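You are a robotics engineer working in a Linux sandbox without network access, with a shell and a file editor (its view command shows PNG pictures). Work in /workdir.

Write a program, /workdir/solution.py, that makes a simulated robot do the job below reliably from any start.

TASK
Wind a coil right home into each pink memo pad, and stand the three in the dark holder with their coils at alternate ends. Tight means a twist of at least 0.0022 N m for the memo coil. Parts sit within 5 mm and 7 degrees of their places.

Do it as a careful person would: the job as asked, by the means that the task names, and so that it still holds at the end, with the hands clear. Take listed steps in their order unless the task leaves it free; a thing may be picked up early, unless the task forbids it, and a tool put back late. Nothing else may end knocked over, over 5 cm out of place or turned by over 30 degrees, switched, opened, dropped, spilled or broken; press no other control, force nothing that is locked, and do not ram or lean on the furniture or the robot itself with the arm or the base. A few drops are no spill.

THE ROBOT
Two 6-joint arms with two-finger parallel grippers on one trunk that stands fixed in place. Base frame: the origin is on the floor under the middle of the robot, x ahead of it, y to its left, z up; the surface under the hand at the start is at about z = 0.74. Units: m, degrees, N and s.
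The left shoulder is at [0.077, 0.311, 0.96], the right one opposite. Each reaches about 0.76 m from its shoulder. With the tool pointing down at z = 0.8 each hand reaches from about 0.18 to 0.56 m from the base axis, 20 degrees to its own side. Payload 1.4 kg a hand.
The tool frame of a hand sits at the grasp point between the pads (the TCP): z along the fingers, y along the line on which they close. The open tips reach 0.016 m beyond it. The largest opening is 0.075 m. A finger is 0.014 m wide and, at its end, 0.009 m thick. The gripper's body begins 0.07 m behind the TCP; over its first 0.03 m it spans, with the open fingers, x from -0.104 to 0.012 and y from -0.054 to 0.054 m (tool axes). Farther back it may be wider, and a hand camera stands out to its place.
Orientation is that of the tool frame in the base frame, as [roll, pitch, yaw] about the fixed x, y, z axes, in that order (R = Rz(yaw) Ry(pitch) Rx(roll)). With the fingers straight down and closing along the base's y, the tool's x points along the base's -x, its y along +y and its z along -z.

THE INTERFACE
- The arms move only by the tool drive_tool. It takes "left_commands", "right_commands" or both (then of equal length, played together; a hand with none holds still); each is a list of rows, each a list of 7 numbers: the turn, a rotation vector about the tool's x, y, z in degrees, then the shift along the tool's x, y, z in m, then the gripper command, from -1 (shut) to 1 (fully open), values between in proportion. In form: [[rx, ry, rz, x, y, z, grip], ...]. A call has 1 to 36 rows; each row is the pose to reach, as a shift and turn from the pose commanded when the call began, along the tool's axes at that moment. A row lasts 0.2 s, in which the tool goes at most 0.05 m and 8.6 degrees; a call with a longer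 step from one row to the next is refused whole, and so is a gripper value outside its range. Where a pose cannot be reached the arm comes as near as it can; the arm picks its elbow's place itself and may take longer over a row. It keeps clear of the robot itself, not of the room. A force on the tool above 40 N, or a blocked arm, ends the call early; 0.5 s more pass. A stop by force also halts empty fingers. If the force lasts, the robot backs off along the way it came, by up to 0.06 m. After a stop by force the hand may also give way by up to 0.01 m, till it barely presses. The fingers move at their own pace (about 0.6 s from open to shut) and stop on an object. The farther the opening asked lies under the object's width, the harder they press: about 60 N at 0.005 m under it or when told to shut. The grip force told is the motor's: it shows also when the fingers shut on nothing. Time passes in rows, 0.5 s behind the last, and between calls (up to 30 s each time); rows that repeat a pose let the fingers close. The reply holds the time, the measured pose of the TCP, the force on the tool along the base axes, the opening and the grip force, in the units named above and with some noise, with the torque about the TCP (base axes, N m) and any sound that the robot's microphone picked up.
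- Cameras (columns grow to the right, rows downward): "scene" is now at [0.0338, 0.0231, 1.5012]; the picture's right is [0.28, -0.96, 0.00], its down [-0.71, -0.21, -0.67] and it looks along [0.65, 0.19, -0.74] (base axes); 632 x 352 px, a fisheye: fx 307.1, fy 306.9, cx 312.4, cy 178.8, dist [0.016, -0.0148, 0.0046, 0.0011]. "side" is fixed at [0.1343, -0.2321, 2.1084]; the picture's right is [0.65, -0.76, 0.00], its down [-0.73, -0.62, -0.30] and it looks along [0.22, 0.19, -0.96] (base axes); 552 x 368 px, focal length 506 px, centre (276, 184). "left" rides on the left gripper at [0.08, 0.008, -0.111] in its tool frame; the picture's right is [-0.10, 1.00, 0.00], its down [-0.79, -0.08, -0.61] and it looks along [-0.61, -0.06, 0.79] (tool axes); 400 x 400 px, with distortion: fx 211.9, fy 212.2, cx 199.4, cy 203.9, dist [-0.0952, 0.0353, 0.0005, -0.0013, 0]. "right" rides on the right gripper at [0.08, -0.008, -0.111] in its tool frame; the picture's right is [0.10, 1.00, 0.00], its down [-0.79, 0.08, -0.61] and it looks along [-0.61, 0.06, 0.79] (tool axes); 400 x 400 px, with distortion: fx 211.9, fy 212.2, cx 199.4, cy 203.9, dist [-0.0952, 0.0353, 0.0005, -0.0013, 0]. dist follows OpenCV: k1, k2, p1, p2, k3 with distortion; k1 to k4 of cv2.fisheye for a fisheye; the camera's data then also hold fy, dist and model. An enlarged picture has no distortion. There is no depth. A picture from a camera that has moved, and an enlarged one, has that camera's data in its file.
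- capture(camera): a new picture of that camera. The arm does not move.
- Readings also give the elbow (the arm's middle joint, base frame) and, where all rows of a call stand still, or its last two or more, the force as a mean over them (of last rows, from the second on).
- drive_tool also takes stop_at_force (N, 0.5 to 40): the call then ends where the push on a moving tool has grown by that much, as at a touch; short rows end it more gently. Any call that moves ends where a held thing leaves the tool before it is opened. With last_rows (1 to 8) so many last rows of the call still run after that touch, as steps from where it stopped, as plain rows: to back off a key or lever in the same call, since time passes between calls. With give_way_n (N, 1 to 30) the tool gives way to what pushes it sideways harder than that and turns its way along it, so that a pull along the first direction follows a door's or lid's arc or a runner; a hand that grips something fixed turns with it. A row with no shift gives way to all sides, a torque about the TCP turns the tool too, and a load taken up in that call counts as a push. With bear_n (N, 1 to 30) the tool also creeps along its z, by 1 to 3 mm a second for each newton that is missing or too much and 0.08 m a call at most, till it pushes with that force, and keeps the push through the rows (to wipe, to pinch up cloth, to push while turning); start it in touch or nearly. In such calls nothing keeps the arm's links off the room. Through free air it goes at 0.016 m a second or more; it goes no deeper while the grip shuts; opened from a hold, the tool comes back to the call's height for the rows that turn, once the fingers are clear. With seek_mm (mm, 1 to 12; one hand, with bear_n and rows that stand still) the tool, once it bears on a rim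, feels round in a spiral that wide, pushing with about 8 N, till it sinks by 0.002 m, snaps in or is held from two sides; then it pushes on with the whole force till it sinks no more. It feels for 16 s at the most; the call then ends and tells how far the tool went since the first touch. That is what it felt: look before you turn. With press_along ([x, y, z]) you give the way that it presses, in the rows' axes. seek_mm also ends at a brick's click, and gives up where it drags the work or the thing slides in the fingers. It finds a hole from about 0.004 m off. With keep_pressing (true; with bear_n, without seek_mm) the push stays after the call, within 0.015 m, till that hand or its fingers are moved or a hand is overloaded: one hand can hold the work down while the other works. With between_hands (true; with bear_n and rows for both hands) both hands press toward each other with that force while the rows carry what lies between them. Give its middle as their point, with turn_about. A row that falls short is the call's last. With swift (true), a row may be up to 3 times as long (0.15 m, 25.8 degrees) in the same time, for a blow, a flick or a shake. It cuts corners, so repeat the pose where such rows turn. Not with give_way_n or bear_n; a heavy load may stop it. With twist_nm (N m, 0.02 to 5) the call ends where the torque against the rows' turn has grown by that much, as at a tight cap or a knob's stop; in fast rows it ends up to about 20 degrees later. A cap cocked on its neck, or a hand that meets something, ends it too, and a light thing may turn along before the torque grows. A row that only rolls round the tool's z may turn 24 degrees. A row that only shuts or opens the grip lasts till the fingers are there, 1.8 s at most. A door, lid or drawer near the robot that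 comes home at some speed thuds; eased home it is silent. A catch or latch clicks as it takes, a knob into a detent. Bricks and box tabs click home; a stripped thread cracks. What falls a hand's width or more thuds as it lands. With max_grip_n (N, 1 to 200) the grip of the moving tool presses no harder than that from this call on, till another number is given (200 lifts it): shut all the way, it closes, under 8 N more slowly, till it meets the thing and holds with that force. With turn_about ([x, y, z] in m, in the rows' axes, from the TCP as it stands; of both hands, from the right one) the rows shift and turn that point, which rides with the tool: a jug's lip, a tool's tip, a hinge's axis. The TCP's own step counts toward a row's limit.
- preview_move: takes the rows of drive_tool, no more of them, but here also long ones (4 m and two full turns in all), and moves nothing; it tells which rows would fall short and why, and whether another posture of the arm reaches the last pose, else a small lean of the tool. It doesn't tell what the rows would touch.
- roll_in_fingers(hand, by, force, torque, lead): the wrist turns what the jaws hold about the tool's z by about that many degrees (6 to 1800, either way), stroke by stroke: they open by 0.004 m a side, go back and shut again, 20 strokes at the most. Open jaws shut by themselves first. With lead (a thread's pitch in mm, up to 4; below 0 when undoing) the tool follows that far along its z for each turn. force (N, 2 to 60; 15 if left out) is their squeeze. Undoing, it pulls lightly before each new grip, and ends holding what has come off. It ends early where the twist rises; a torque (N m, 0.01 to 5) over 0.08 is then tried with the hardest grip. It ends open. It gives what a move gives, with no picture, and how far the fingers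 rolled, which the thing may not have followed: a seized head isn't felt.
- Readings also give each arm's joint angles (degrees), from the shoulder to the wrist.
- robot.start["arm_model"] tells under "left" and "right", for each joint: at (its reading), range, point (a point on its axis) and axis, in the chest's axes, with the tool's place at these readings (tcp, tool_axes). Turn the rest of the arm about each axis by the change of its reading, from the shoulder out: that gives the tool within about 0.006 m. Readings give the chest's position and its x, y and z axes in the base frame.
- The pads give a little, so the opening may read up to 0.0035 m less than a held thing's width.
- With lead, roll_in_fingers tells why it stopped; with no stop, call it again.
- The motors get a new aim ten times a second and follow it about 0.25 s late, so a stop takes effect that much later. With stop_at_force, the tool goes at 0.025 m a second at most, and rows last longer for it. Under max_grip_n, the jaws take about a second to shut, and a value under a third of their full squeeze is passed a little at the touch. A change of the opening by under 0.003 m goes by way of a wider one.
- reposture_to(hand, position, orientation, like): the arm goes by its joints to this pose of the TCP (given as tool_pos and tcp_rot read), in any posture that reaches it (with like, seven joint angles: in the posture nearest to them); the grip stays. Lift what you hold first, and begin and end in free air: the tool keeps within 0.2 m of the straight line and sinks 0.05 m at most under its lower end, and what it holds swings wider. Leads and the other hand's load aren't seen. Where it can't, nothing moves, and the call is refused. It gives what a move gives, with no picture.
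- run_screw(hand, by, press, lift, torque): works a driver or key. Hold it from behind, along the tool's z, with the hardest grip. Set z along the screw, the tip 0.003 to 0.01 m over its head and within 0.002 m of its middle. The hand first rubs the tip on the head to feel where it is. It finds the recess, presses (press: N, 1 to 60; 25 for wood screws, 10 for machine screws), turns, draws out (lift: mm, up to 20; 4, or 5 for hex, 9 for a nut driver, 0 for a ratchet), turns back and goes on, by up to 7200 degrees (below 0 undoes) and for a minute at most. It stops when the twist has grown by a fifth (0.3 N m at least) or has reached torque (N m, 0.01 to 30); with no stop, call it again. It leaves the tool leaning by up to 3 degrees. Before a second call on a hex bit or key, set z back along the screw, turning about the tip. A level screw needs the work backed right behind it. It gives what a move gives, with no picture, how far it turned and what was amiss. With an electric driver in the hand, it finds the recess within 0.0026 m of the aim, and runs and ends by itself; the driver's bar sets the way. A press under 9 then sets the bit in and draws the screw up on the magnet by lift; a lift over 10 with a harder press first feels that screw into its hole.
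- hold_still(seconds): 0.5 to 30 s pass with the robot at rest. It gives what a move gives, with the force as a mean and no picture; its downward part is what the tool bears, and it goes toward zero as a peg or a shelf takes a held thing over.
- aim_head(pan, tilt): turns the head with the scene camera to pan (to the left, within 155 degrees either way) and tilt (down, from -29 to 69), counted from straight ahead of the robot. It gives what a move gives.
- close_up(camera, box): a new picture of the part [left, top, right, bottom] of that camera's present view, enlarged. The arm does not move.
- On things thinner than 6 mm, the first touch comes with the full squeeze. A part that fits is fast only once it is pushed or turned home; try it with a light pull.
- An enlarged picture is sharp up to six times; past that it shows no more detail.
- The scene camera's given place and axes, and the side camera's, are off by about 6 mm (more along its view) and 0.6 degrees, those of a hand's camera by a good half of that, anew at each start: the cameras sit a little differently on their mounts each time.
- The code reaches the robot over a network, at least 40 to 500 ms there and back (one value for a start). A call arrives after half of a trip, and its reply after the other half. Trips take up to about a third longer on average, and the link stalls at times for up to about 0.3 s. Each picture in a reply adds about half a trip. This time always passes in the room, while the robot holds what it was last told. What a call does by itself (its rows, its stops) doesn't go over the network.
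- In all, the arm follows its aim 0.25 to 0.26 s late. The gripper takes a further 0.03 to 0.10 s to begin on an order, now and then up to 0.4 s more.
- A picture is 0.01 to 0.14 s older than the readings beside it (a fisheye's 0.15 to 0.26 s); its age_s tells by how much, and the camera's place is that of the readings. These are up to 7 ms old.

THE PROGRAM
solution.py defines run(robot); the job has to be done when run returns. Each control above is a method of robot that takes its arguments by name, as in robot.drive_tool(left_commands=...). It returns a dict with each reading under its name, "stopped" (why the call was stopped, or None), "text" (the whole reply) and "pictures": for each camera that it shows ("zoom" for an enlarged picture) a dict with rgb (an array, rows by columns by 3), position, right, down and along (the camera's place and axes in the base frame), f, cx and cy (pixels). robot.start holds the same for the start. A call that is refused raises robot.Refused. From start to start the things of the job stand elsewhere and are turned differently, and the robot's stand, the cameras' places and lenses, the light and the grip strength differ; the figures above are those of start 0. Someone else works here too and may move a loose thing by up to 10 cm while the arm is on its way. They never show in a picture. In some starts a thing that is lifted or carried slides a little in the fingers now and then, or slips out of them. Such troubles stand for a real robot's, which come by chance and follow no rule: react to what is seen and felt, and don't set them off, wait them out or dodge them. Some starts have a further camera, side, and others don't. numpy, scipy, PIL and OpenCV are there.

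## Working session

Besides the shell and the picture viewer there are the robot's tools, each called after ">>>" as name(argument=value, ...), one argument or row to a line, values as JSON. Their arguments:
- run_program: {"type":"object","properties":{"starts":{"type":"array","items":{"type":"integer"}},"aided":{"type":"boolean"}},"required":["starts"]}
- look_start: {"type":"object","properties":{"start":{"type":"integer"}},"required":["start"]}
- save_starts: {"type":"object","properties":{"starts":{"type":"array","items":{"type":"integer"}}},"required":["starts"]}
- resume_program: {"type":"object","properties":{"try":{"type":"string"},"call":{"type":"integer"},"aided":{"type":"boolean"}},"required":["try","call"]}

Start 0 reads:
time_s: 0.0
left_tool_pos: [0.2627, 0.4627, 1.009]
left_tcp_rot: [179.5, 0.0, 180.0]
left_ft_force: [0.3, 0.1, -0.9]
left_torque: [-0.01, -0.03, 0.0]
left_finger_gap: 0.075
left_grasp_force: 0.0
left_joint angles: [-33.2, 5.1, 0.0, 92.7, 81.9, 90.4, -33.1]
left_elbow: [0.0966, 0.3275, 1.2207]
right_tool_pos: [0.2953, -0.1555, 1.0275]
right_tcp_rot: [179.7, -0.1, -179.9]
right_ft_force: [-0.3, -0.1, 0.3]
right_torque: [0.0, -0.01, 0.04]
right_finger_gap: 0.0748
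right_grasp_force: 0.1
right_joint angles: [27.3, 10.2, 0.0, 82.6, 87.1, 89.7, 27.2]
right_elbow: [0.1188, -0.2712, 1.2218]
chest position: [-0.0, -0.0001, 0.96]
chest axes: [[1.0, -0.0004, 0.0], [0.0004, 1.0, 0.0], [0.0, 0.0, 1.0]]
head pan, tilt: [16.2, 47.6]
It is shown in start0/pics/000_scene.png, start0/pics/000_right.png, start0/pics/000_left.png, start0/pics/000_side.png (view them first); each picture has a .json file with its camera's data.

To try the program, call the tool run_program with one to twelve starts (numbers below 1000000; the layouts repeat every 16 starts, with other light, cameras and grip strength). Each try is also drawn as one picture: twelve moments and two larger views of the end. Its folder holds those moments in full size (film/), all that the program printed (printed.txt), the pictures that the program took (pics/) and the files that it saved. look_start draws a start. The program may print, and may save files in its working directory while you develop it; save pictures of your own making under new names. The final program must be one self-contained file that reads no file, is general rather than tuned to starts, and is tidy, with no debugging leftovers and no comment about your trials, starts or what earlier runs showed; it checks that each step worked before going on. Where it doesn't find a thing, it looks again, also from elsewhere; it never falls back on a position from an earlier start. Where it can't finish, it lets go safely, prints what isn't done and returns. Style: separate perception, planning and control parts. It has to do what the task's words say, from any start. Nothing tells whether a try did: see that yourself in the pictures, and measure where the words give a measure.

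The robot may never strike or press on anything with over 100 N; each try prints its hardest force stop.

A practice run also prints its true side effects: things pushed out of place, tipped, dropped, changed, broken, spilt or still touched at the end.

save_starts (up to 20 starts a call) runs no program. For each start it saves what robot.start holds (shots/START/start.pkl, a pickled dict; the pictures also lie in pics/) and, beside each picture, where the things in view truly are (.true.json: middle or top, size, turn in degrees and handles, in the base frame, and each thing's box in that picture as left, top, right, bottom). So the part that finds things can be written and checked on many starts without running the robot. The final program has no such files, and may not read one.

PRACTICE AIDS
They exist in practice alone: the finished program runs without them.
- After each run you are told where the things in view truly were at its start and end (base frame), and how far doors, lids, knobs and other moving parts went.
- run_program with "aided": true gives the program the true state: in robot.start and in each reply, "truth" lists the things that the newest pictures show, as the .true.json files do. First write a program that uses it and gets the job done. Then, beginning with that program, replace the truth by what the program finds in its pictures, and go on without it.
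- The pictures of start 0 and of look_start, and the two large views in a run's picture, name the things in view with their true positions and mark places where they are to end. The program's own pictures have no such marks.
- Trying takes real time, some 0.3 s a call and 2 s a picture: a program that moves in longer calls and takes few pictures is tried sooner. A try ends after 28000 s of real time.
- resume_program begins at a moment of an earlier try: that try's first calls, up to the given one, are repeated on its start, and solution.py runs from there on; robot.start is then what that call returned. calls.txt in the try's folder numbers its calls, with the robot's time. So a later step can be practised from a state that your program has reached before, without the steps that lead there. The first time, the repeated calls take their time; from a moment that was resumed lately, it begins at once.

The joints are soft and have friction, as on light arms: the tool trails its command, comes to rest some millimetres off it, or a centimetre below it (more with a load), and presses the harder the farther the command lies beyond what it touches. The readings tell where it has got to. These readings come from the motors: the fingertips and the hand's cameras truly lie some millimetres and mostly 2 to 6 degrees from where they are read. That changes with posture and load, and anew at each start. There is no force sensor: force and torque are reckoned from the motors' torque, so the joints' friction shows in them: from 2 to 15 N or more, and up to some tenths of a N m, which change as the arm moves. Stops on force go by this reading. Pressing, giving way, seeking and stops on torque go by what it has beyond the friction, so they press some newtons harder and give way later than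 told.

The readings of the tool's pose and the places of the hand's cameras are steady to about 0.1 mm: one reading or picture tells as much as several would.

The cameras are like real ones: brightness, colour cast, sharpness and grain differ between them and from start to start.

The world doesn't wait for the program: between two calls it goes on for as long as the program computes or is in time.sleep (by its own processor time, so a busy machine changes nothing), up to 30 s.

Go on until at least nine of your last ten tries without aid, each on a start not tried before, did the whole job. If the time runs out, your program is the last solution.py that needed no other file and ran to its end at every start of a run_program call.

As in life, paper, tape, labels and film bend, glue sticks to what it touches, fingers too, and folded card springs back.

```bash
cd /workdir; ls -laR . | head -50; cat start0/pics/*.json; nproc; free -g; python3 --version; pip list 2>/dev/null
```

```text
.:
total 16
drwxr-xr-x  4 agent agent 4096 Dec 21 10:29 .
drwxr-xr-x 22 root  root  4096 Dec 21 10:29 ..
drwxr-xr-x  2 agent agent 4096 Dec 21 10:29 pics
drwxr-xr-x  3 agent agent 4096 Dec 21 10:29 start0

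./pics:
total 8
drwxr-xr-x 2 agent agent 4096 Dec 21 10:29 .
drwxr-xr-x 4 agent agent 4096 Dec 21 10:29 ..

./start0:
total 12
drwxr-xr-x 3 agent agent 4096 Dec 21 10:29 .
drwxr-xr-x 4 agent agent 4096 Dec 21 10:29 ..
drwxr-xr-x 2 agent agent 4096 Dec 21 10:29 pics

./start0/pics:
total 1068
drwxr-xr-x 2 agent agent   4096 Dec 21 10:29 .
drwxr-xr-x 3 agent agent   4096 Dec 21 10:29 ..
-rw-r--r-- 1 agent agent    278 Jan  1  1970 000_left.json
-rw-r--r-- 1 agent agent 210252 Jan  1  1970 000_left.png
-rw-r--r-- 1 agent agent    276 Jan  1  1970 000_right.json
-rw-r--r-- 1 agent agent 201231 Jan  1  1970 000_right.png
-rw-r--r-- 1 agent agent    271 Jan  1  1970 000_scene.json
-rw-r--r-- 1 agent agent 315410 Jan  1  1970 000_scene.png
-rw-r--r-- 1 agent agent    198 Jan  1  1970 000_side.json
-rw-r--r-- 1 agent agent 331541 Jan  1  1970 000_side.png
{"position": [0.1827, 0.4691, 1.1206], "right": [0.0961, 0.9953, 0.0101], "down": [0.7863, -0.0821, 0.6124], "along": [0.6104, -0.0509, -0.7904], "f": 211.9, "cx": 199.4, "cy": 203.9, "fy": 212.2, "dist": [-0.0952, 0.0353, 0.0005, -0.0013, 0], "model": "radial", "age_s": 0.025}{"position": [0.2159, -0.1632, 1.1378], "right": [-0.0997, 0.995, 0.0061], "down": [0.787, 0.0751, 0.6124], "along": [0.6089, 0.0659, -0.7905], "f": 211.9, "cx": 199.4, "cy": 203.9, "fy": 212.2, "dist": [-0.0952, 0.0353, 0.0005, -0.0013, 0], "model": "radial", "age_s": 0.038}{"position": [0.0338, 0.0231, 1.5012], "right": [0.2788, -0.9603, 0.0], "down": [-0.7088, -0.2058, -0.6748], "along": [0.648, 0.1881, -0.738], "f": 307.1, "cx": 312.4, "cy": 178.8, "fy": 306.9, "dist": [0.016, -0.0148, 0.0046, 0.0011], "model": "fisheye", "age_s": 0.185}{"position": [0.1343, -0.2321, 2.1084], "right": [0.6495, -0.7604, 0.0], "down": [-0.7265, -0.6205, -0.2951], "along":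 [0.2244, 0.1917, -0.9555], "f": 505.5, "cx": 276.0, "cy": 184.0, "age_s": 0.09}2
               total        used        free      shared  buff/cache   available
Mem:               3           0           3           0           0           3
Swap:              0           0           0
Python 3.13.15
```

View /workdir/start0/pics/000_scene.png

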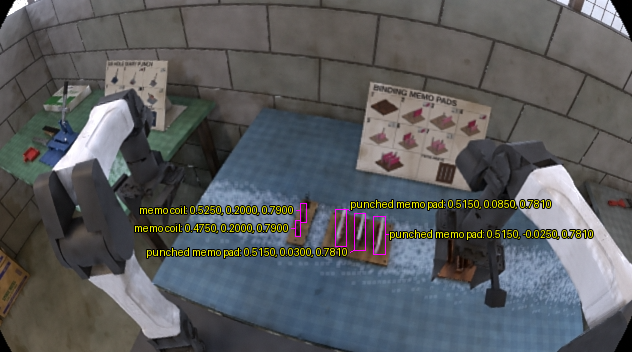

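View /workdir/start0/pics/000_right.png

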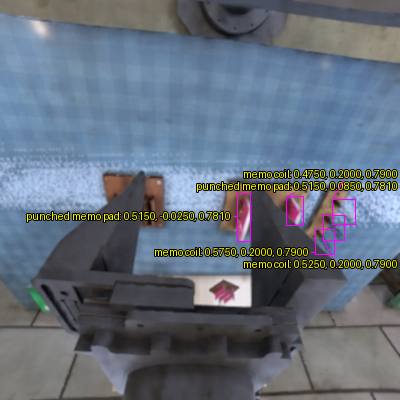

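View /workdir/start0/pics/000_left.png

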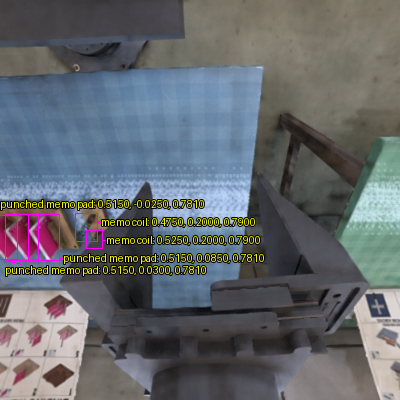

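View /workdir/start0/pics/000_side.png

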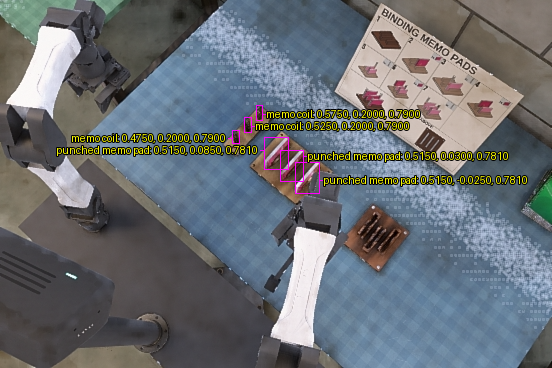

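>>> save_starts(
  starts=[0,1,2,3,4,5,6,7,8,9,10,11,12,13,14,15],
)

```text
shots/0: start.pkl, pics/000_scene.true.json, pics/000_right.true.json, pics/000_left.true.json, pics/000_side.true.json
shots/1: start.pkl, pics/000_scene.true.json, pics/000_right.true.json, pics/000_left.true.json, pics/000_side.true.json
shots/2: start.pkl, pics/000_scene.true.json, pics/000_right.true.json, pics/000_left.true.json, pics/000_side.true.json
shots/3: start.pkl, pics/000_scene.true.json, pics/000_right.true.json, pics/000_left.true.json, pics/000_side.true.json
shots/4: start.pkl, pics/000_scene.true.json, pics/000_right.true.json, pics/000_left.true.json, pics/000_side.true.json
shots/5: start.pkl, pics/000_scene.true.json, pics/000_right.true.json, pics/000_left.true.json, pics/000_side.true.json
shots/6: start.pkl, pics/000_scene.true.json, pics/000_right.true.json, pics/000_left.true.json, pics/000_side.true.json
shots/7: start.pkl, pics/000_scene.true.json, pics/000_right.true.json, pics/000_left.true.json, pics/000_side.true.json
shots/8: start.pkl, pics/000_scene.true.json, pics/000_right.true.json, pics/000_left.true.json, pics/000_side.true.json
shots/9: start.pkl, pics/000_scene.true.json, pics/000_right.true.json, pics/000_left.true.json, pics/000_side.true.json
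shots/10: start.pkl, pics/000_scene.true.json, pics/000_right.true.json, pics/000_left.true.json, pics/000_side.true.json
shots/11: start.pkl, pics/000_scene.true.json, pics/000_right.true.json, pics/000_left.true.json, pics/000_side.true.json
shots/12: start.pkl, pics/000_scene.true.json, pics/000_right.true.json, pics/000_left.true.json, pics/000_side.true.json
shots/13: start.pkl, pics/000_scene.true.json, pics/000_right.true.json, pics/000_left.true.json, pics/000_side.true.json
shots/14: start.pkl, pics/000_scene.true.json, pics/000_right.true.json, pics/000_left.true.json, pics/000_side.true.json
shots/15: start.pkl, pics/000_scene.true.json, pics/000_right.true.json, pics/000_left.true.json, pics/000_side.true.json
```

>>> look_start(
  start=1,
)

```text
time_s: 0.0
left_tool_pos: [0.2608, 0.4605, 0.966]
left_tcp_rot: [179.6, -0.3, -179.9]
left_ft_force: [-0.1, 1.1, 0.2]
left_torque: [0.0, 0.01, 0.01]
left_finger_gap: 0.0752
left_grasp_force: 0.1
left_joint angles: [-33.0, 4.6, 0.0, 103.0, 72.4, 90.5, -33.0]
left_elbow: [0.0973, 0.3218, 1.2208]
right_tool_pos: [0.2949, -0.1568, 1.0238]
right_tcp_rot: [179.7, 0.0, -180.0]
right_ft_force: [-0.4, -0.6, -0.3]
right_torque: [0.01, 0.03, 0.0]
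right_finger_gap: 0.0751
right_grasp_force: 0.1
right_joint angles: [27.1, 9.7, 0.0, 84.0, 86.1, 89.8, 27.0]
right_elbow: [0.1156, -0.2704, 1.2206]
chest position: [-0.0, 0.0, 0.9599]
chest axes: [[1.0, -0.0004, 0.0], [0.0004, 1.0, 0.0], [0.0, 0.0, 1.0]]
head pan, tilt: [-25.9, 42.5]
pictures: runs/002_start1/pics/000_scene.png, runs/002_start1/pics/000_right.png, runs/002_start1/pics/000_left.png, runs/002_start1/pics/000_side.png
```

```bash
cd /workdir; cat shots/0/pics/000_scene.true.json; echo; cat shots/0/pics/000_side.true.json; echo; ls shots/0/pics; python3 -c "
import pickle
d=pickle.load(open('shots/0/start.pkl','rb'))
for k,v in d.items():
    if k=='pictures':
        for c,p in v.items(): print(c,{a:(b if a!='rgb' else b.shape) for a,b in p.items()})
    else: print(k,repr(v))
"; python3 -c "import cv2,scipy,numpy,PIL;print(cv2.__version__,scipy.__version__,numpy.__version__,PIL.__version__)"; python3 -c "import matplotlib"; python3 -c "import mujoco"; python3 -c "import torch"; which gcc g++
```

```text
{"time_s": 0.0, "things": [{"name": "punched memo pad", "centre": [0.515, -0.025, 0.781], "size": [0.09, 0.008, 0.058], "yaw": 0.0, "tilt": 0, "foot_top_z": [0.752, 0.81], "box": [373, 216, 385, 254]}, {"name": "punched memo pad", "centre": [0.515, 0.03, 0.781], "size": [0.09, 0.008, 0.058], "yaw": 0.0, "tilt": 0, "foot_top_z": [0.752, 0.81], "box": [354, 213, 365, 250]}, {"name": "punched memo pad", "centre": [0.515, 0.085, 0.781], "size": [0.09, 0.008, 0.058], "yaw": 0.0, "tilt": 0, "foot_top_z": [0.752, 0.81], "box": [335, 209, 346, 246]}, {"name": "memo coil", "centre": [0.475, 0.2, 0.79], "size": [0.015, 0.015, 0.076], "yaw": -90.0, "tilt": 0, "foot_top_z": [0.752, 0.828], "box": [295, 220, 300, 236]}, {"name": "memo coil", "centre": [0.525, 0.2, 0.79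], "size": [0.015, 0.015, 0.076], "yaw": -90.0, "tilt": 0, "foot_top_z": [0.752, 0.828], "box": [300, 203, 306, 222]}, {"name": "memo coil", "centre": [0.575, 0.2, 0.79], "size": [0.015, 0.015, 0.076], "yaw": -90.0, "tilt": 0, "foot_top_z": [0.752, 0.828]}]}
{"time_s": 0.0, "things": [{"name": "punched memo pad", "centre": [0.515, -0.025, 0.781], "size": [0.09, 0.008, 0.058], "yaw": 0.0, "tilt": 0, "foot_top_z": [0.752, 0.81], "box": [295, 162, 319, 193]}, {"name": "punched memo pad", "centre": [0.515, 0.03, 0.781], "size": [0.09, 0.008, 0.058], "yaw": 0.0, "tilt": 0, "foot_top_z": [0.752, 0.81], "box": [280, 150, 303, 181]}, {"name": "punched memo pad", "centre": [0.515, 0.085, 0.781], "size": [0.09, 0.008, 0.058], "yaw": 0.0, "tilt": 0, "foot_top_z": [0.752, 0.81], "box": [264, 137, 288, 169]}, {"name": "memo coil", "centre": [0.475, 0.2, 0.79], "size": [0.015, 0.015, 0.076], "yaw": -90.0, "tilt": 0, "foot_top_z": [0.752, 0.828], "box": [232, 130, 239, 143]}, {"name": "memo coil", "centre": [0.525, 0.2, 0.79], "size": [0.015, 0.015, 0.076], "yaw": -90.0, "tilt": 0, "foot_top_z": [0.752, 0.828], "box": [244, 117, 251, 132]}, {"name": "memo coil", "centre": [0.575, 0.2, 0.79], "size": [0.015, 0.015, 0.076], "yaw": -90.0, "tilt": 0, "foot_top_z": [0.752, 0.828], "box": [256, 105, 262, 120]}]}
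000_left.json
000_left.png
000_left.true.json
000_right.json
000_right.png
000_right.true.json
000_scene.json
000_scene.png
000_scene.true.json
000_side.json
000_side.png
000_side.true.json
stopped None
text 'time_s: 0.0\nleft_tool_pos: [0.2627, 0.4627, 1.009]\nleft_tcp_rot: [179.5, 0.0, 180.0]\nleft_ft_force: [0.3, 0.1, -0.9]\nleft_torque: [-0.01, -0.03, 0.0]\nleft_finger_gap: 0.075\nleft_grasp_force: 0.0\nleft_joint angles: [-33.2, 5.1, 0.0, 92.7, 81.9, 90.4, -33.1]\nleft_elbow: [0.0966, 0.3275, 1.2207]\nright_tool_pos: [0.2953, -0.1555, 1.0275]\nright_tcp_rot: [179.7, -0.1, -179.9]\nright_ft_force: [-0.3, -0.1, 0.3]\nright_torque: [0.0, -0.01, 0.04]\nright_finger_gap: 0.0748\nright_grasp_force: 0.1\nright_joint angles: [27.3, 10.2, 0.0, 82.6, 87.1, 89.7, 27.2]\nright_elbow: [0.1188, -0.2712, 1.2218]\nchest position: [-0.0, -0.0001, 0.96]\nchest axes: [[1.0, -0.0004, 0.0], [0.0004, 1.0, 0.0], [0.0, 0.0, 1.0]]\nhead pan, tilt: [16.2, 47.6]'
time_s 0.0
left_tool_pos [0.2627, 0.4627, 1.009]
left_tcp_rot [179.5, 0.0, 180.0]
left_ft_force [0.3, 0.1, -0.9]
left_torque [-0.01, -0.03, 0.0]
left_finger_gap 0.075
left_grasp_force 0.0
left_joint angles [-33.2, 5.1, 0.0, 92.7, 81.9, 90.4, -33.1]
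left_elbow [0.0966, 0.3275, 1.2207]
right_tool_pos [0.2953, -0.1555, 1.0275]
right_tcp_rot [179.7, -0.1, -179.9]
right_ft_force [-0.3, -0.1, 0.3]
right_torque [0.0, -0.01, 0.04]
right_finger_gap 0.0748
right_grasp_force 0.1
right_joint angles [27.3, 10.2, 0.0, 82.6, 87.1, 89.7, 27.2]
right_elbow [0.1188, -0.2712, 1.2218]
chest position [-0.0, -0.0001, 0.96]
chest axes [[1.0, -0.0004, 0.0], [0.0004, 1.0, 0.0], [0.0, 0.0, 1.0]]
head pan, tilt [16.2, 47.6]
scene {'position': array([0.0338, 0.0231, 1.5012]), 'right': array([ 0.2788, -0.9603,  0.    ]), 'down': array([-0.7088, -0.2058, -0.6748]), 'along': array([ 0.648 ,  0.1881, -0.738 ]), 'f': 307.1, 'cx': 312.4, 'cy': 178.8, 'fy': 306.9, 'dist': array([ 0.016 , -0.0148,  0.0046,  0.0011]), 'model': 'fisheye', 'age_s': 0.185, 'rgb': (352, 632, 3)}
right {'position': array([ 0.2159, -0.1632,  1.1378]), 'right': array([-0.0997,  0.995 ,  0.0061]), 'down': array([0.787 , 0.0751, 0.6124]), 'along': array([ 0.6089,  0.0659, -0.7905]), 'f': 211.9, 'cx': 199.4, 'cy': 203.9, 'fy': 212.2, 'dist': array([-0.0952,  0.0353,  0.0005, -0.0013,  0.    ]), 'model': 'radial', 'age_s': 0.038, 'rgb': (400, 400, 3)}
left {'position': array([0.1827, 0.4691, 1.1206]), 'right': array([0.0961, 0.9953, 0.0101]), 'down': array([ 0.7863, -0.0821,  0.6124]), 'along': array([ 0.6104, -0.0509, -0.7904]), 'f': 211.9, 'cx': 199.4, 'cy': 203.9, 'fy': 212.2, 'dist': array([-0.0952,  0.0353,  0.0005, -0.0013,  0.    ]), 'model': 'radial', 'age_s': 0.025, 'rgb': (400, 400, 3)}
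side {'position': array([ 0.1343, -0.2321,  2.1084]), 'right': array([ 0.6495, -0.7604,  0.    ]), 'down': array([-0.7265, -0.6205, -0.2951]), 'along': array([ 0.2244,  0.1917, -0.9555]), 'f': 505.5, 'cx': 276.0, 'cy': 184.0, 'age_s': 0.09, 'rgb': (368, 552, 3)}
arm_model {'left': {'at': [-33.16, 5.09, 0.0, 92.68, 81.95, 90.45, -33.11], 'range': [[-148.0, 173.0], [-88.0, 118.0], [0.0, 0.0], [2.0, 175.0], [-88.0, 88.0], [2.0, 178.0], [-118.0, 118.0]], 'point': [[0.06, 0.3, -0.0409], [0.0768, 0.3109, 0.0], [0.0768, 0.3109, 0.0], [0.0964, 0.3237, 0.263], [0.3064, 0.4609, 0.2893], [0.3397, 0.4828, 0.2155], [0.3067, 0.4615, 0.18]], 'axis': [[0.0, 0.0, -1.0], [-0.547, 0.8371, 0.0], [0.0, 0.0, 0.0], [-0.547, 0.8371, 0.0], [-0.547, 0.8371, 0.0], [0.8371, 0.547, 0.005], [0.0, -0.0093, 1.0]], 'slides': [False, False, False, False, False, False, False], 'tcp': [0.2627, 0.4627, 0.049], 'tool_axes': [[-1.0, -0.0008, 0.0], [-0.0008, 1.0, 0.0093], [0.0, 0.0093, -1.0]]}, 'right': {'at': [27.25, 10.19, 0.0, 82.63, 87.15, 89.69, 27.16], 'range': [[-148.0, 173.0], [-88.0, 118.0], [0.0, 0.0], [2.0, 175.0], [-88.0, 88.0], [2.0, 178.0], [-118.0, 118.0]], 'point': [[0.06, -0.3, -0.0409], [0.0778, -0.2908, 0.0], [0.0778, -0.2908, 0.0], [0.1193, -0.2694, 0.2598], [0.3394, -0.156, 0.3077], [0.3746, -0.1379, 0.2337], [0.3394, -0.1558, 0.1984]], 'axis': [[0.0, 0.0, 1.0], [-0.4579, 0.889, 0.0], [0.0, 0.0, 0.0], [-0.4579, 0.889, 0.0], [-0.4579, 0.889, 0.0], [-0.889, -0.4579, -0.0006], [-0.002, 0.0052, -1.0]], 'slides': [False, False, False, False, False, False, False], 'tcp': [0.2952, -0.1552, 0.0675], 'tool_axes': [[-1.0, -0.0017, 0.0019], [-0.0016, 1.0, 0.0052], [-0.002, 0.0052, -1.0]]}}
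4.12.0 1.16.1 2.3.5 12.3.0Traceback (most recent call last):
  File "<string>", line 1, in <module>
    import matplotlib
ModuleNotFoundError: No module named 'matplotlib'
Traceback (most recent call last):
  File "<string>", line 1, in <module>
    import torch
ModuleNotFoundError: No module named 'torch'
which: no gcc in (/usr/local/sbin:/usr/local/bin:/usr/sbin:/usr/bin:/sbin:/bin)
which: no g++ in (/usr/local/sbin:/usr/local/bin:/usr/sbin:/usr/bin:/sbin:/bin)
```

View /workdir/runs/002_start1/pics/000_scene.png

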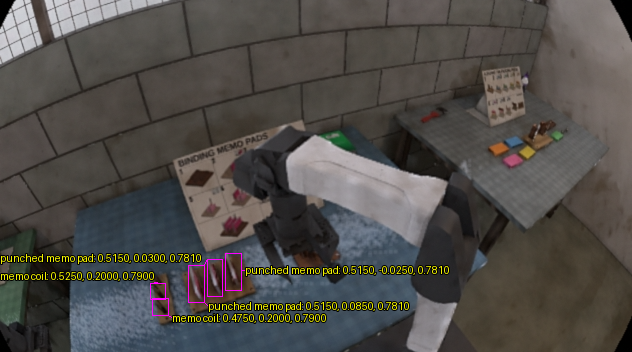

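View /workdir/runs/002_start1/pics/000_side.png

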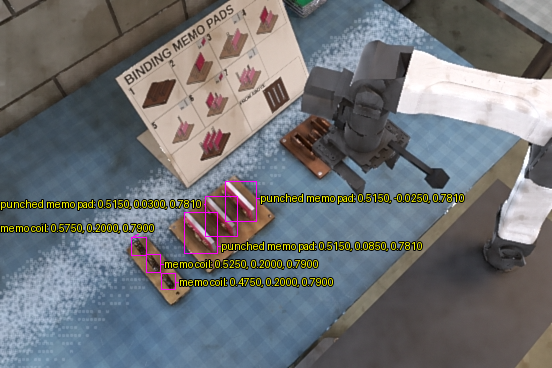

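```bash
cd /workdir; python3 -c "
import json,glob,pickle
for s in range(16):
    seen={}
    for f in glob.glob(f'shots/{s}/pics/*.true.json'):
        for t in json.load(open(f))['things']:
            seen[(t['name'],tuple(t['centre']))]=t
    d=pickle.load(open(f'shots/{s}/start.pkl','rb'))
    print(s,list(d['pictures']),d['left_tool_pos'],d['right_tool_pos'],d['head pan, tilt'],d['chest position'],d['chest axes'][0])
    for k in sorted(seen): print('   ',k,seen[k]['yaw'],seen[k]['size'])
"
python3 -c "
from PIL import Image
W=Image.new('RGB',(632*3,352*6))
for s in range(16):
    W.paste(Image.open(f'shots/{s}/pics/000_scene.png'),((s%3)*632,(s//3)*352))
W.save('pics/all_scene.png')
"
```

```text
0 ['scene', 'right', 'left', 'side'] [0.2627, 0.4627, 1.009] [0.2953, -0.1555, 1.0275] [16.2, 47.6] [-0.0, -0.0001, 0.96] [1.0, -0.0004, 0.0]
    ('memo coil', (0.475, 0.2, 0.79)) -90.0 [0.015, 0.015, 0.076]
    ('memo coil', (0.525, 0.2, 0.79)) -90.0 [0.015, 0.015, 0.076]
    ('memo coil', (0.575, 0.2, 0.79)) -90.0 [0.015, 0.015, 0.076]
    ('punched memo pad', (0.515, -0.025, 0.781)) 0.0 [0.09, 0.008, 0.058]
    ('punched memo pad', (0.515, 0.03, 0.781)) 0.0 [0.09, 0.008, 0.058]
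    ('punched memo pad', (0.515, 0.085, 0.781)) 0.0 [0.09, 0.008, 0.058]
1 ['scene', 'right', 'left', 'side'] [0.2608, 0.4605, 0.966] [0.2949, -0.1568, 1.0238] [-25.9, 42.5] [-0.0, 0.0, 0.9599] [1.0, -0.0004, 0.0]
    ('memo coil', (0.475, 0.2, 0.79)) -90.0 [0.015, 0.015, 0.076]
    ('memo coil', (0.525, 0.2, 0.79)) -90.0 [0.015, 0.015, 0.076]
    ('memo coil', (0.575, 0.2, 0.79)) -90.0 [0.015, 0.015, 0.076]
    ('punched memo pad', (0.515, -0.025, 0.781)) 0.0 [0.09, 0.008, 0.058]
    ('punched memo pad', (0.515, 0.03, 0.781)) 0.0 [0.09, 0.008, 0.058]
    ('punched memo pad', (0.515, 0.085, 0.781)) 0.0 [0.09, 0.008, 0.058]
2 ['scene', 'right', 'left', 'side'] [0.2455, 0.4797, 0.966] [0.3137, -0.1141, 0.9674] [-11.3, 47.0] [-0.0001, 0.0, 0.9601] [1.0, -0.0004, 0.0]
    ('memo coil', (0.475, 0.25, 0.79)) -90.0 [0.015, 0.015, 0.076]
    ('memo coil', (0.525, 0.25, 0.79)) -90.0 [0.015, 0.015, 0.076]
    ('memo coil', (0.575, 0.25, 0.79)) -90.0 [0.015, 0.015, 0.076]
    ('punched memo pad', (0.515, 0.025, 0.781)) 0.0 [0.09, 0.008, 0.058]
    ('punched memo pad', (0.515, 0.08, 0.781)) 0.0 [0.09, 0.008, 0.058]
    ('punched memo pad', (0.515, 0.135, 0.781)) 0.0 [0.09, 0.008, 0.058]
3 ['scene', 'right', 'left', 'side'] [0.2277, 0.4952, 1.0208] [0.2719, -0.0327, 0.9674] [-16.9, 52.0] [-0.0, -0.0, 0.96] [1.0, -0.0004, 0.0]
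    ('memo coil', (0.475, 0.3, 0.79)) -90.0 [0.015, 0.015, 0.076]
    ('memo coil', (0.525, 0.3, 0.79)) -90.0 [0.015, 0.015, 0.076]
    ('memo coil', (0.575, 0.3, 0.79)) -90.0 [0.015, 0.015, 0.076]
    ('punched memo pad', (0.515, 0.075, 0.781)) 0.0 [0.09, 0.008, 0.058]
    ('punched memo pad', (0.515, 0.13, 0.781)) 0.0 [0.09, 0.008, 0.058]
    ('punched memo pad', (0.515, 0.185, 0.781)) 0.0 [0.09, 0.008, 0.058]
4 ['scene', 'right', 'left', 'side'] [0.2457, 0.4808, 1.0259] [0.262, -0.0787, 1.0175] [-2.3, 46.2] [0.0001, 0.0001, 0.9602] [1.0, -0.0004, 0.0]
    ('memo coil', (0.475, 0.25, 0.79)) -90.0 [0.015, 0.015, 0.076]
    ('memo coil', (0.525, 0.25, 0.79)) -90.0 [0.015, 0.015, 0.076]
    ('memo coil', (0.575, 0.25, 0.79)) -90.0 [0.015, 0.015, 0.076]
    ('punched memo pad', (0.515, 0.025, 0.781)) 0.0 [0.09, 0.008, 0.058]
    ('punched memo pad', (0.515, 0.08, 0.781)) 0.0 [0.09, 0.008, 0.058]
    ('punched memo pad', (0.515, 0.135, 0.781)) 0.0 [0.09, 0.008, 0.058]
5 ['scene', 'right', 'left', 'side'] [0.2469, 0.4827, 0.9666] [0.2669, -0.0594, 0.9672] [24.0, 53.9] [0.0001, -0.0, 0.9599] [1.0, -0.0004, 0.0]
    ('memo coil', (0.475, 0.25, 0.79)) -90.0 [0.015, 0.015, 0.076]
    ('memo coil', (0.525, 0.25, 0.79)) -90.0 [0.015, 0.015, 0.076]
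    ('memo coil', (0.575, 0.25, 0.79)) -90.0 [0.015, 0.015, 0.076]
    ('punched memo pad', (0.515, 0.025, 0.781)) 0.0 [0.09, 0.008, 0.058]
    ('punched memo pad', (0.515, 0.08, 0.781)) 0.0 [0.09, 0.008, 0.058]
    ('punched memo pad', (0.515, 0.135, 0.781)) 0.0 [0.09, 0.008, 0.058]
6 ['scene', 'right', 'left', 'side'] [0.2465, 0.4832, 0.9667] [0.3122, -0.1209, 0.9672] [22.8, 50.3] [-0.0001, -0.0002, 0.96] [1.0, -0.0004, 0.0]
    ('memo coil', (0.475, 0.25, 0.79)) -90.0 [0.015, 0.015, 0.076]
    ('memo coil', (0.525, 0.25, 0.79)) -90.0 [0.015, 0.015, 0.076]
    ('memo coil', (0.575, 0.25, 0.79)) -90.0 [0.015, 0.015, 0.076]
    ('punched memo pad', (0.515, 0.025, 0.781)) 0.0 [0.09, 0.008, 0.058]
    ('punched memo pad', (0.515, 0.08, 0.781)) 0.0 [0.09, 0.008, 0.058]
    ('punched memo pad', (0.515, 0.135, 0.781)) 0.0 [0.09, 0.008, 0.058]
7 ['scene', 'right', 'left', 'side'] [0.245, 0.4811, 0.9678] [0.2665, -0.0631, 0.9672] [-23.6, 38.5] [0.0, 0.0001, 0.9599] [1.0, 0.0, 0.0]
    ('memo coil', (0.475, 0.25, 0.79)) -90.0 [0.015, 0.015, 0.076]
    ('memo coil', (0.525, 0.25, 0.79)) -90.0 [0.015, 0.015, 0.076]
    ('memo coil', (0.575, 0.25, 0.79)) -90.0 [0.015, 0.015, 0.076]
    ('punched memo pad', (0.515, 0.025, 0.781)) 0.0 [0.09, 0.008, 0.058]
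    ('punched memo pad', (0.515, 0.08, 0.781)) 0.0 [0.09, 0.008, 0.058]
    ('punched memo pad', (0.515, 0.135, 0.781)) 0.0 [0.09, 0.008, 0.058]
8 ['scene', 'right', 'left', 'side'] [0.2455, 0.48, 0.9882] [0.3099, -0.1247, 0.9933] [-0.4, 52.8] [0.0001, 0.0, 0.9599] [1.0, -0.0004, 0.0]
    ('memo coil', (0.475, 0.25, 0.79)) -90.0 [0.015, 0.015, 0.076]
    ('memo coil', (0.525, 0.25, 0.79)) -90.0 [0.015, 0.015, 0.076]
    ('memo coil', (0.575, 0.25, 0.79)) -90.0 [0.015, 0.015, 0.076]
    ('punched memo pad', (0.515, 0.025, 0.781)) 0.0 [0.09, 0.008, 0.058]
    ('punched memo pad', (0.515, 0.08, 0.781)) 0.0 [0.09, 0.008, 0.058]
    ('punched memo pad', (0.515, 0.135, 0.781)) 0.0 [0.09, 0.008, 0.058]
9 ['scene', 'right', 'left', 'side'] [0.2451, 0.479, 0.9658] [0.3195, -0.097, 0.9673] [22.4, 55.7] [0.0001, 0.0001, 0.96] [1.0, 0.0, 0.0]
    ('memo coil', (0.475, 0.25, 0.79)) -90.0 [0.015, 0.015, 0.076]
    ('memo coil', (0.525, 0.25, 0.79)) -90.0 [0.015, 0.015, 0.076]
    ('memo coil', (0.575, 0.25, 0.79)) -90.0 [0.015, 0.015, 0.076]
    ('punched memo pad', (0.515, 0.025, 0.781)) 0.0 [0.09, 0.008, 0.058]
    ('punched memo pad', (0.515, 0.08, 0.781)) 0.0 [0.09, 0.008, 0.058]
    ('punched memo pad', (0.515, 0.135, 0.781)) 0.0 [0.09, 0.008, 0.058]
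10 ['scene', 'right', 'left', 'side'] [0.2036, 0.5199, 0.9924] [0.272, -0.0244, 0.9675] [25.8, 62.9] [-0.0, 0.0, 0.9598] [1.0, -0.0004, 0.0]
    ('memo coil', (0.425, 0.35, 0.79)) -90.0 [0.015, 0.015, 0.076]
    ('memo coil', (0.475, 0.35, 0.79)) -90.0 [0.015, 0.015, 0.076]
    ('memo coil', (0.525, 0.35, 0.79)) -90.0 [0.015, 0.015, 0.076]
    ('punched memo pad', (0.465, 0.125, 0.781)) 0.0 [0.09, 0.008, 0.058]
    ('punched memo pad', (0.465, 0.18, 0.781)) 0.0 [0.09, 0.008, 0.058]
    ('punched memo pad', (0.465, 0.235, 0.781)) 0.0 [0.09, 0.008, 0.058]
11 ['scene', 'right', 'left', 'side'] [0.2456, 0.4805, 1.012] [0.2669, -0.0583, 0.9674] [-19.1, 66.2] [-0.0001, -0.0, 0.9599] [1.0, -0.0004, 0.0]
    ('memo coil', (0.475, 0.25, 0.79)) -90.0 [0.015, 0.015, 0.076]
    ('memo coil', (0.525, 0.25, 0.79)) -90.0 [0.015, 0.015, 0.076]
    ('memo coil', (0.575, 0.25, 0.79)) -90.0 [0.015, 0.015, 0.076]
    ('punched memo pad', (0.515, 0.025, 0.781)) 0.0 [0.09, 0.008, 0.058]
    ('punched memo pad', (0.515, 0.08, 0.781)) 0.0 [0.09, 0.008, 0.058]
    ('punched memo pad', (0.515, 0.135, 0.781)) 0.0 [0.09, 0.008, 0.058]
12 ['scene', 'right', 'left', 'side'] [0.2612, 0.4606, 0.9647] [0.2982, -0.1502, 0.9672] [15.6, 68.8] [-0.0003, -0.0, 0.9599] [1.0, -0.0004, 0.0]
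    ('memo coil', (0.475, 0.2, 0.79)) -90.0 [0.015, 0.015, 0.076]
    ('memo coil', (0.525, 0.2, 0.79)) -90.0 [0.015, 0.015, 0.076]
    ('memo coil', (0.575, 0.2, 0.79)) -90.0 [0.015, 0.015, 0.076]
    ('punched memo pad', (0.515, -0.025, 0.781)) 0.0 [0.09, 0.008, 0.058]
    ('punched memo pad', (0.515, 0.03, 0.781)) 0.0 [0.09, 0.008, 0.058]
    ('punched memo pad', (0.515, 0.085, 0.781)) 0.0 [0.09, 0.008, 0.058]
13 ['scene', 'right', 'left', 'side'] [0.2039, 0.5185, 0.9664] [0.2728, -0.0118, 0.9673] [-8.8, 68.8] [-0.0, -0.0001, 0.96] [1.0, -0.0004, 0.0]
    ('memo coil', (0.425, 0.35, 0.79)) -90.0 [0.015, 0.015, 0.076]
    ('memo coil', (0.475, 0.35, 0.79)) -90.0 [0.015, 0.015, 0.076]
    ('memo coil', (0.525, 0.35, 0.79)) -90.0 [0.015, 0.015, 0.076]
    ('punched memo pad', (0.465, 0.125, 0.781)) 0.0 [0.09, 0.008, 0.058]
    ('punched memo pad', (0.465, 0.18, 0.781)) 0.0 [0.09, 0.008, 0.058]
    ('punched memo pad', (0.465, 0.235, 0.781)) 0.0 [0.09, 0.008, 0.058]
14 ['scene', 'right', 'left', 'side'] [0.2284, 0.499, 0.9671] [0.2613, -0.0773, 1.0174] [17.5, 64.2] [-0.0001, 0.0001, 0.9602] [1.0, 0.0, 0.0]
    ('memo coil', (0.475, 0.3, 0.79)) -90.0 [0.015, 0.015, 0.076]
    ('memo coil', (0.525, 0.3, 0.79)) -90.0 [0.015, 0.015, 0.076]
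    ('memo coil', (0.575, 0.3, 0.79)) -90.0 [0.015, 0.015, 0.076]
    ('punched memo pad', (0.515, 0.075, 0.781)) 0.0 [0.09, 0.008, 0.058]
    ('punched memo pad', (0.515, 0.13, 0.781)) 0.0 [0.09, 0.008, 0.058]
    ('punched memo pad', (0.515, 0.185, 0.781)) 0.0 [0.09, 0.008, 0.058]
15 ['scene', 'right', 'left', 'side'] [0.2035, 0.5158, 1.0215] [0.2691, -0.0506, 0.9672] [-15.1, 68.8] [0.0001, -0.0, 0.9601] [1.0, -0.0004, 0.0]
    ('memo coil', (0.425, 0.35, 0.79)) -90.0 [0.015, 0.015, 0.076]
    ('memo coil', (0.475, 0.35, 0.79)) -90.0 [0.015, 0.015, 0.076]
    ('memo coil', (0.525, 0.35, 0.79)) -90.0 [0.015, 0.015, 0.076]
    ('punched memo pad', (0.465, 0.125, 0.781)) 0.0 [0.09, 0.008, 0.058]
    ('punched memo pad', (0.465, 0.18, 0.781)) 0.0 [0.09, 0.008, 0.058]
    ('punched memo pad', (0.465, 0.235, 0.781)) 0.0 [0.09, 0.008, 0.058]
```

View /workdir/pics/all_scene.png

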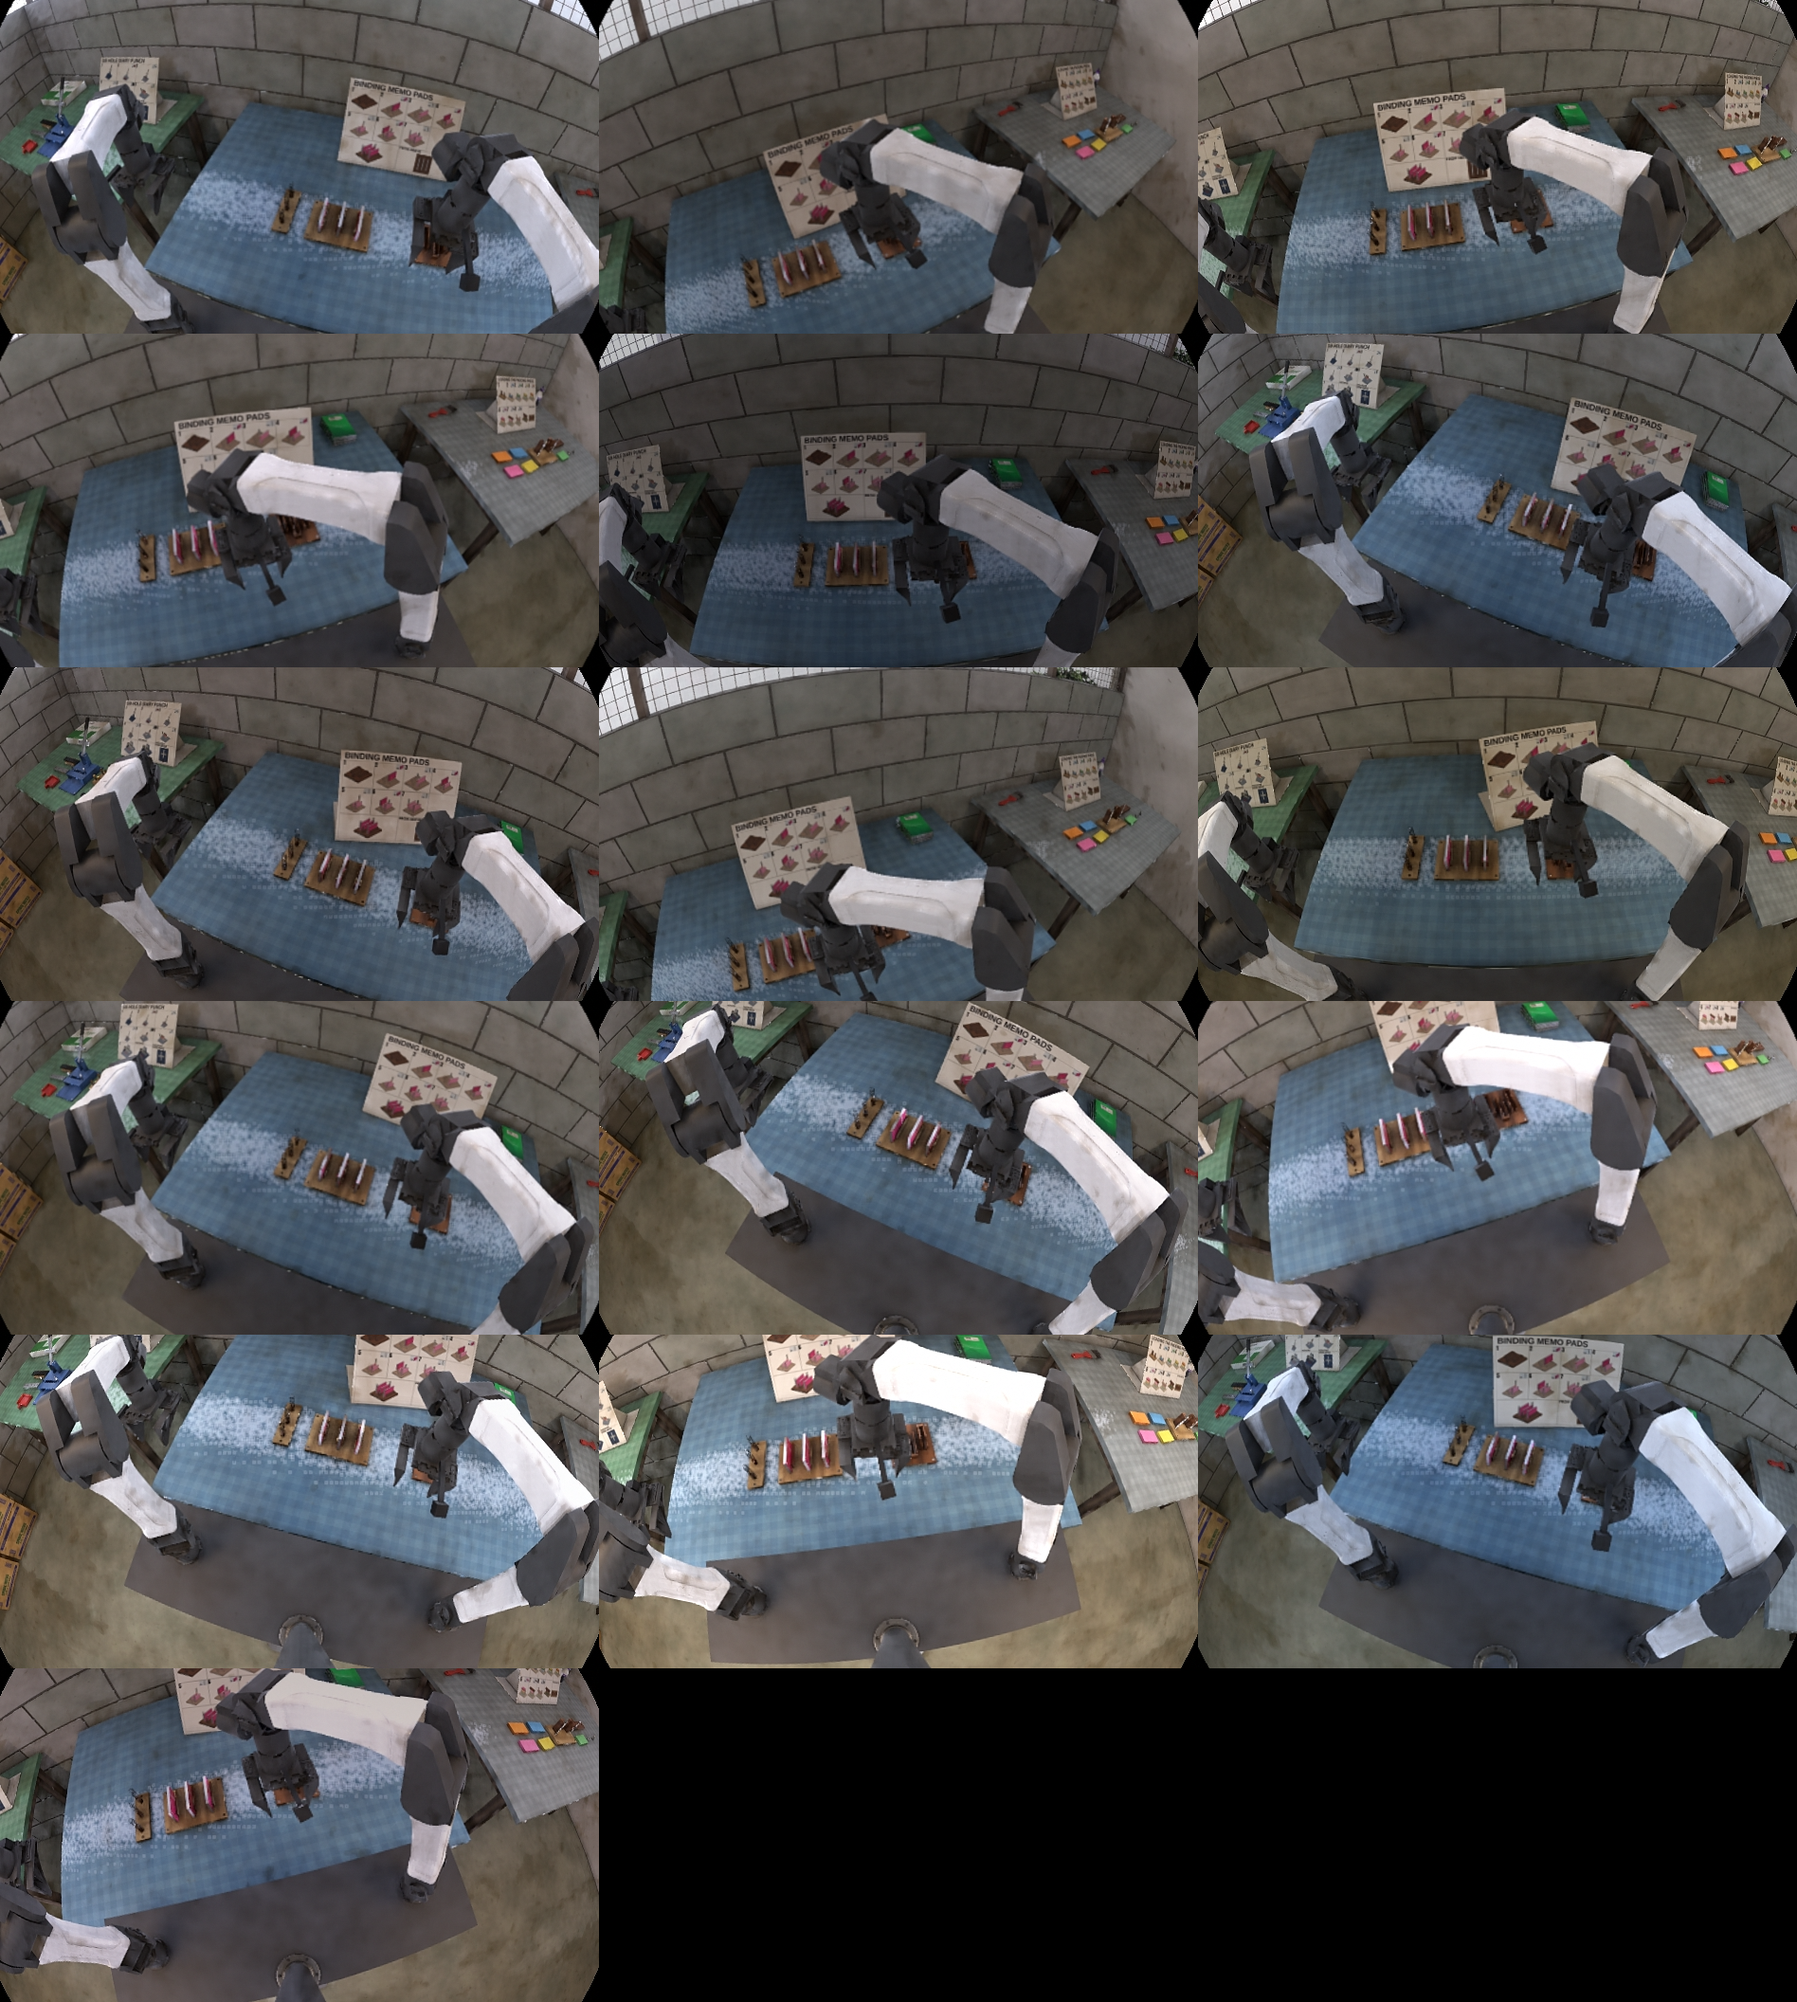

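```bash
cd /workdir; cat > solution.py <<'EOF'
import numpy as np
from PIL import Image
def run(robot):
    def z(cam, box, name):
        r = robot.close_up(camera=cam, box=box)
        p = r['pictures']['zoom']
        print(name, {k:(v if k!='rgb' else v.shape) for k,v in p.items()})
        Image.fromarray(p['rgb']).save(name+'.png')
    z('side',[330,0,500,180],'sheet')
    z('side',[225,95,335,205],'rack')
    z('side',[335,195,420,280],'holder')
    z('scene',[350,75,500,195],'sheet2')
    z('scene',[280,190,400,270],'rack2')
    z('scene',[280,190,330,250],'coil2')
    print(robot.start.get('truth'))
EOF
```

```text
(no output)
```

>>> run_program(
  starts=[0],
  aided=true,
)

```text
start 0: the program ran to its end; ended at 2 s after 6 calls; force stops 0; side effects: none; picture: runs/003_start0/film.png
truly, at the start (base frame, m): punched memo pad middle [0.515, -0.025, 0.781], turned 0.0 degrees; punched memo pad middle [0.515, 0.03, 0.781], turned 0.0 degrees; punched memo pad middle [0.515, 0.085, 0.781], turned 0.0 degrees; memo coil middle [0.475, 0.2, 0.79], turned -90.0 degrees; memo coil middle [0.525, 0.2, 0.79], turned -90.0 degrees; memo coil middle [0.575, 0.2, 0.79], turned -90.0 degrees
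truly, at the end (base frame, m): punched memo pad middle [0.515, -0.025, 0.781], turned 0.0 degrees; punched memo pad middle [0.515, 0.03, 0.781], turned 0.0 degrees; punched memo pad middle [0.515, 0.085, 0.781], turned 0.0 degrees; memo coil middle [0.475, 0.2, 0.79], turned -90.0 degrees; memo coil middle [0.525, 0.2, 0.79], turned -90.0 degrees; memo coil middle [0.575, 0.2, 0.79], turned -90.0 degrees
sheet {'position': array([ 0.1343, -0.2321,  2.1084]), 'right': array([ 0.6495, -0.7604,  0.    ]), 'down': array([-0.7265, -0.6205, -0.2951]), 'along': array([ 0.2244,  0.1917, -0.9555]), 'f': 1033.5, 'cx': -8.2, 'cy': 376.2, 'age_s': 0.103, 'rgb': (368, 552, 3)}
rack {'position': array([ 0.1343, -0.2321,  2.1084]), 'right': array([ 0.6495, -0.7604,  0.    ]), 'down': array([-0.7265, -0.6205, -0.2951]), 'along': array([ 0.2244,  0.1917, -0.9555]), 'f': 1691.2, 'cx': 262.6, 'cy': 297.7, 'age_s': 0.052, 'rgb': (368, 552, 3)}
holder {'position': array([ 0.1343, -0.2321,  2.1084]), 'right': array([ 0.6495, -0.7604,  0.    ]), 'down': array([-0.7265, -0.6205, -0.2951]), 'along': array([ 0.2244,  0.1917, -0.9555]), 'f': 2188.7, 'cx': -163.4, 'cy': -47.6, 'age_s': 0.051, 'rgb': (368, 552, 3)}
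sheet2 {'position': array([0.0338, 0.0232, 1.5012]), 'right': array([ 0.2792, -0.9602,  0.    ]), 'down': array([-0.7087, -0.2061, -0.6748]), 'along': array([ 0.6479,  0.1884, -0.738 ]), 'f': 1043.2, 'cx': -128.8, 'cy': 495.0, 'age_s': 0.183, 'rgb': (632, 632, 3)}
rack2 {'position': array([0.0338, 0.0232, 1.5012]), 'right': array([ 0.2792, -0.9602,  0.    ]), 'down': array([-0.7087, -0.2061, -0.6748]), 'along': array([ 0.6479,  0.1884, -0.738 ]), 'f': 1539.2, 'cx': 167.6, 'cy': 45.6, 'age_s': 0.212, 'rgb': (632, 632, 3)}
coil2 {'position': array([0.0338, 0.0232, 1.5012]), 'right': array([ 0.2792, -0.9602,  0.    ]), 'down': array([-0.7087, -0.2061, -0.6748]), 'along': array([ 0.6479,  0.1884, -0.738 ]), 'f': 2357.6, 'cx': 373.8, 'cy': -6.5, 'age_s': 0.187, 'rgb': (632, 632, 3)}
[{'name': 'punched memo pad', 'centre': [0.515, -0.025, 0.781], 'size': [0.09, 0.008, 0.058], 'yaw': 0.0, 'tilt': 0, 'foot_top_z': [0.752, 0.81]}, {'name': 'punched memo pad', 'centre': [0.515, 0.03, 0.781], 'size': [0.09, 0.008, 0.058], 'yaw': 0.0, 'tilt': 0, 'foot_top_z': [0.752, 0.81]}, {'name': 'punched memo pad', 'centre': [0.515, 0.085, 0.781], 'size': [0.09, 0.008, 0.058], 'yaw': 0.0, 'tilt': 0, 'foot_top_z': [0.752, 0.81]}, {'name': 'memo coil', 'centre': [0.475, 0.2, 0.79], 'size': [0.015, 0.015, 0.076], 'yaw': -90.0, 'tilt': 0, 'foot_top_z': [0.752, 0.828]}, {'name': 'memo coil', 'centre': [0.525, 0.2, 0.79], 'size': [0.015, 0.015, 0.076], 'yaw': -90.0, 'tilt': 0, 'foot_top_z': [0.752, 0.828]}, {'name': 'memo coil', 'centre': [0.575, 0.2, 0.79], 'size': [0.015, 0.015, 0.076], 'yaw': -90.0, 'tilt': 0, 'foot_top_z': [0.752, 0.828]}]
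```

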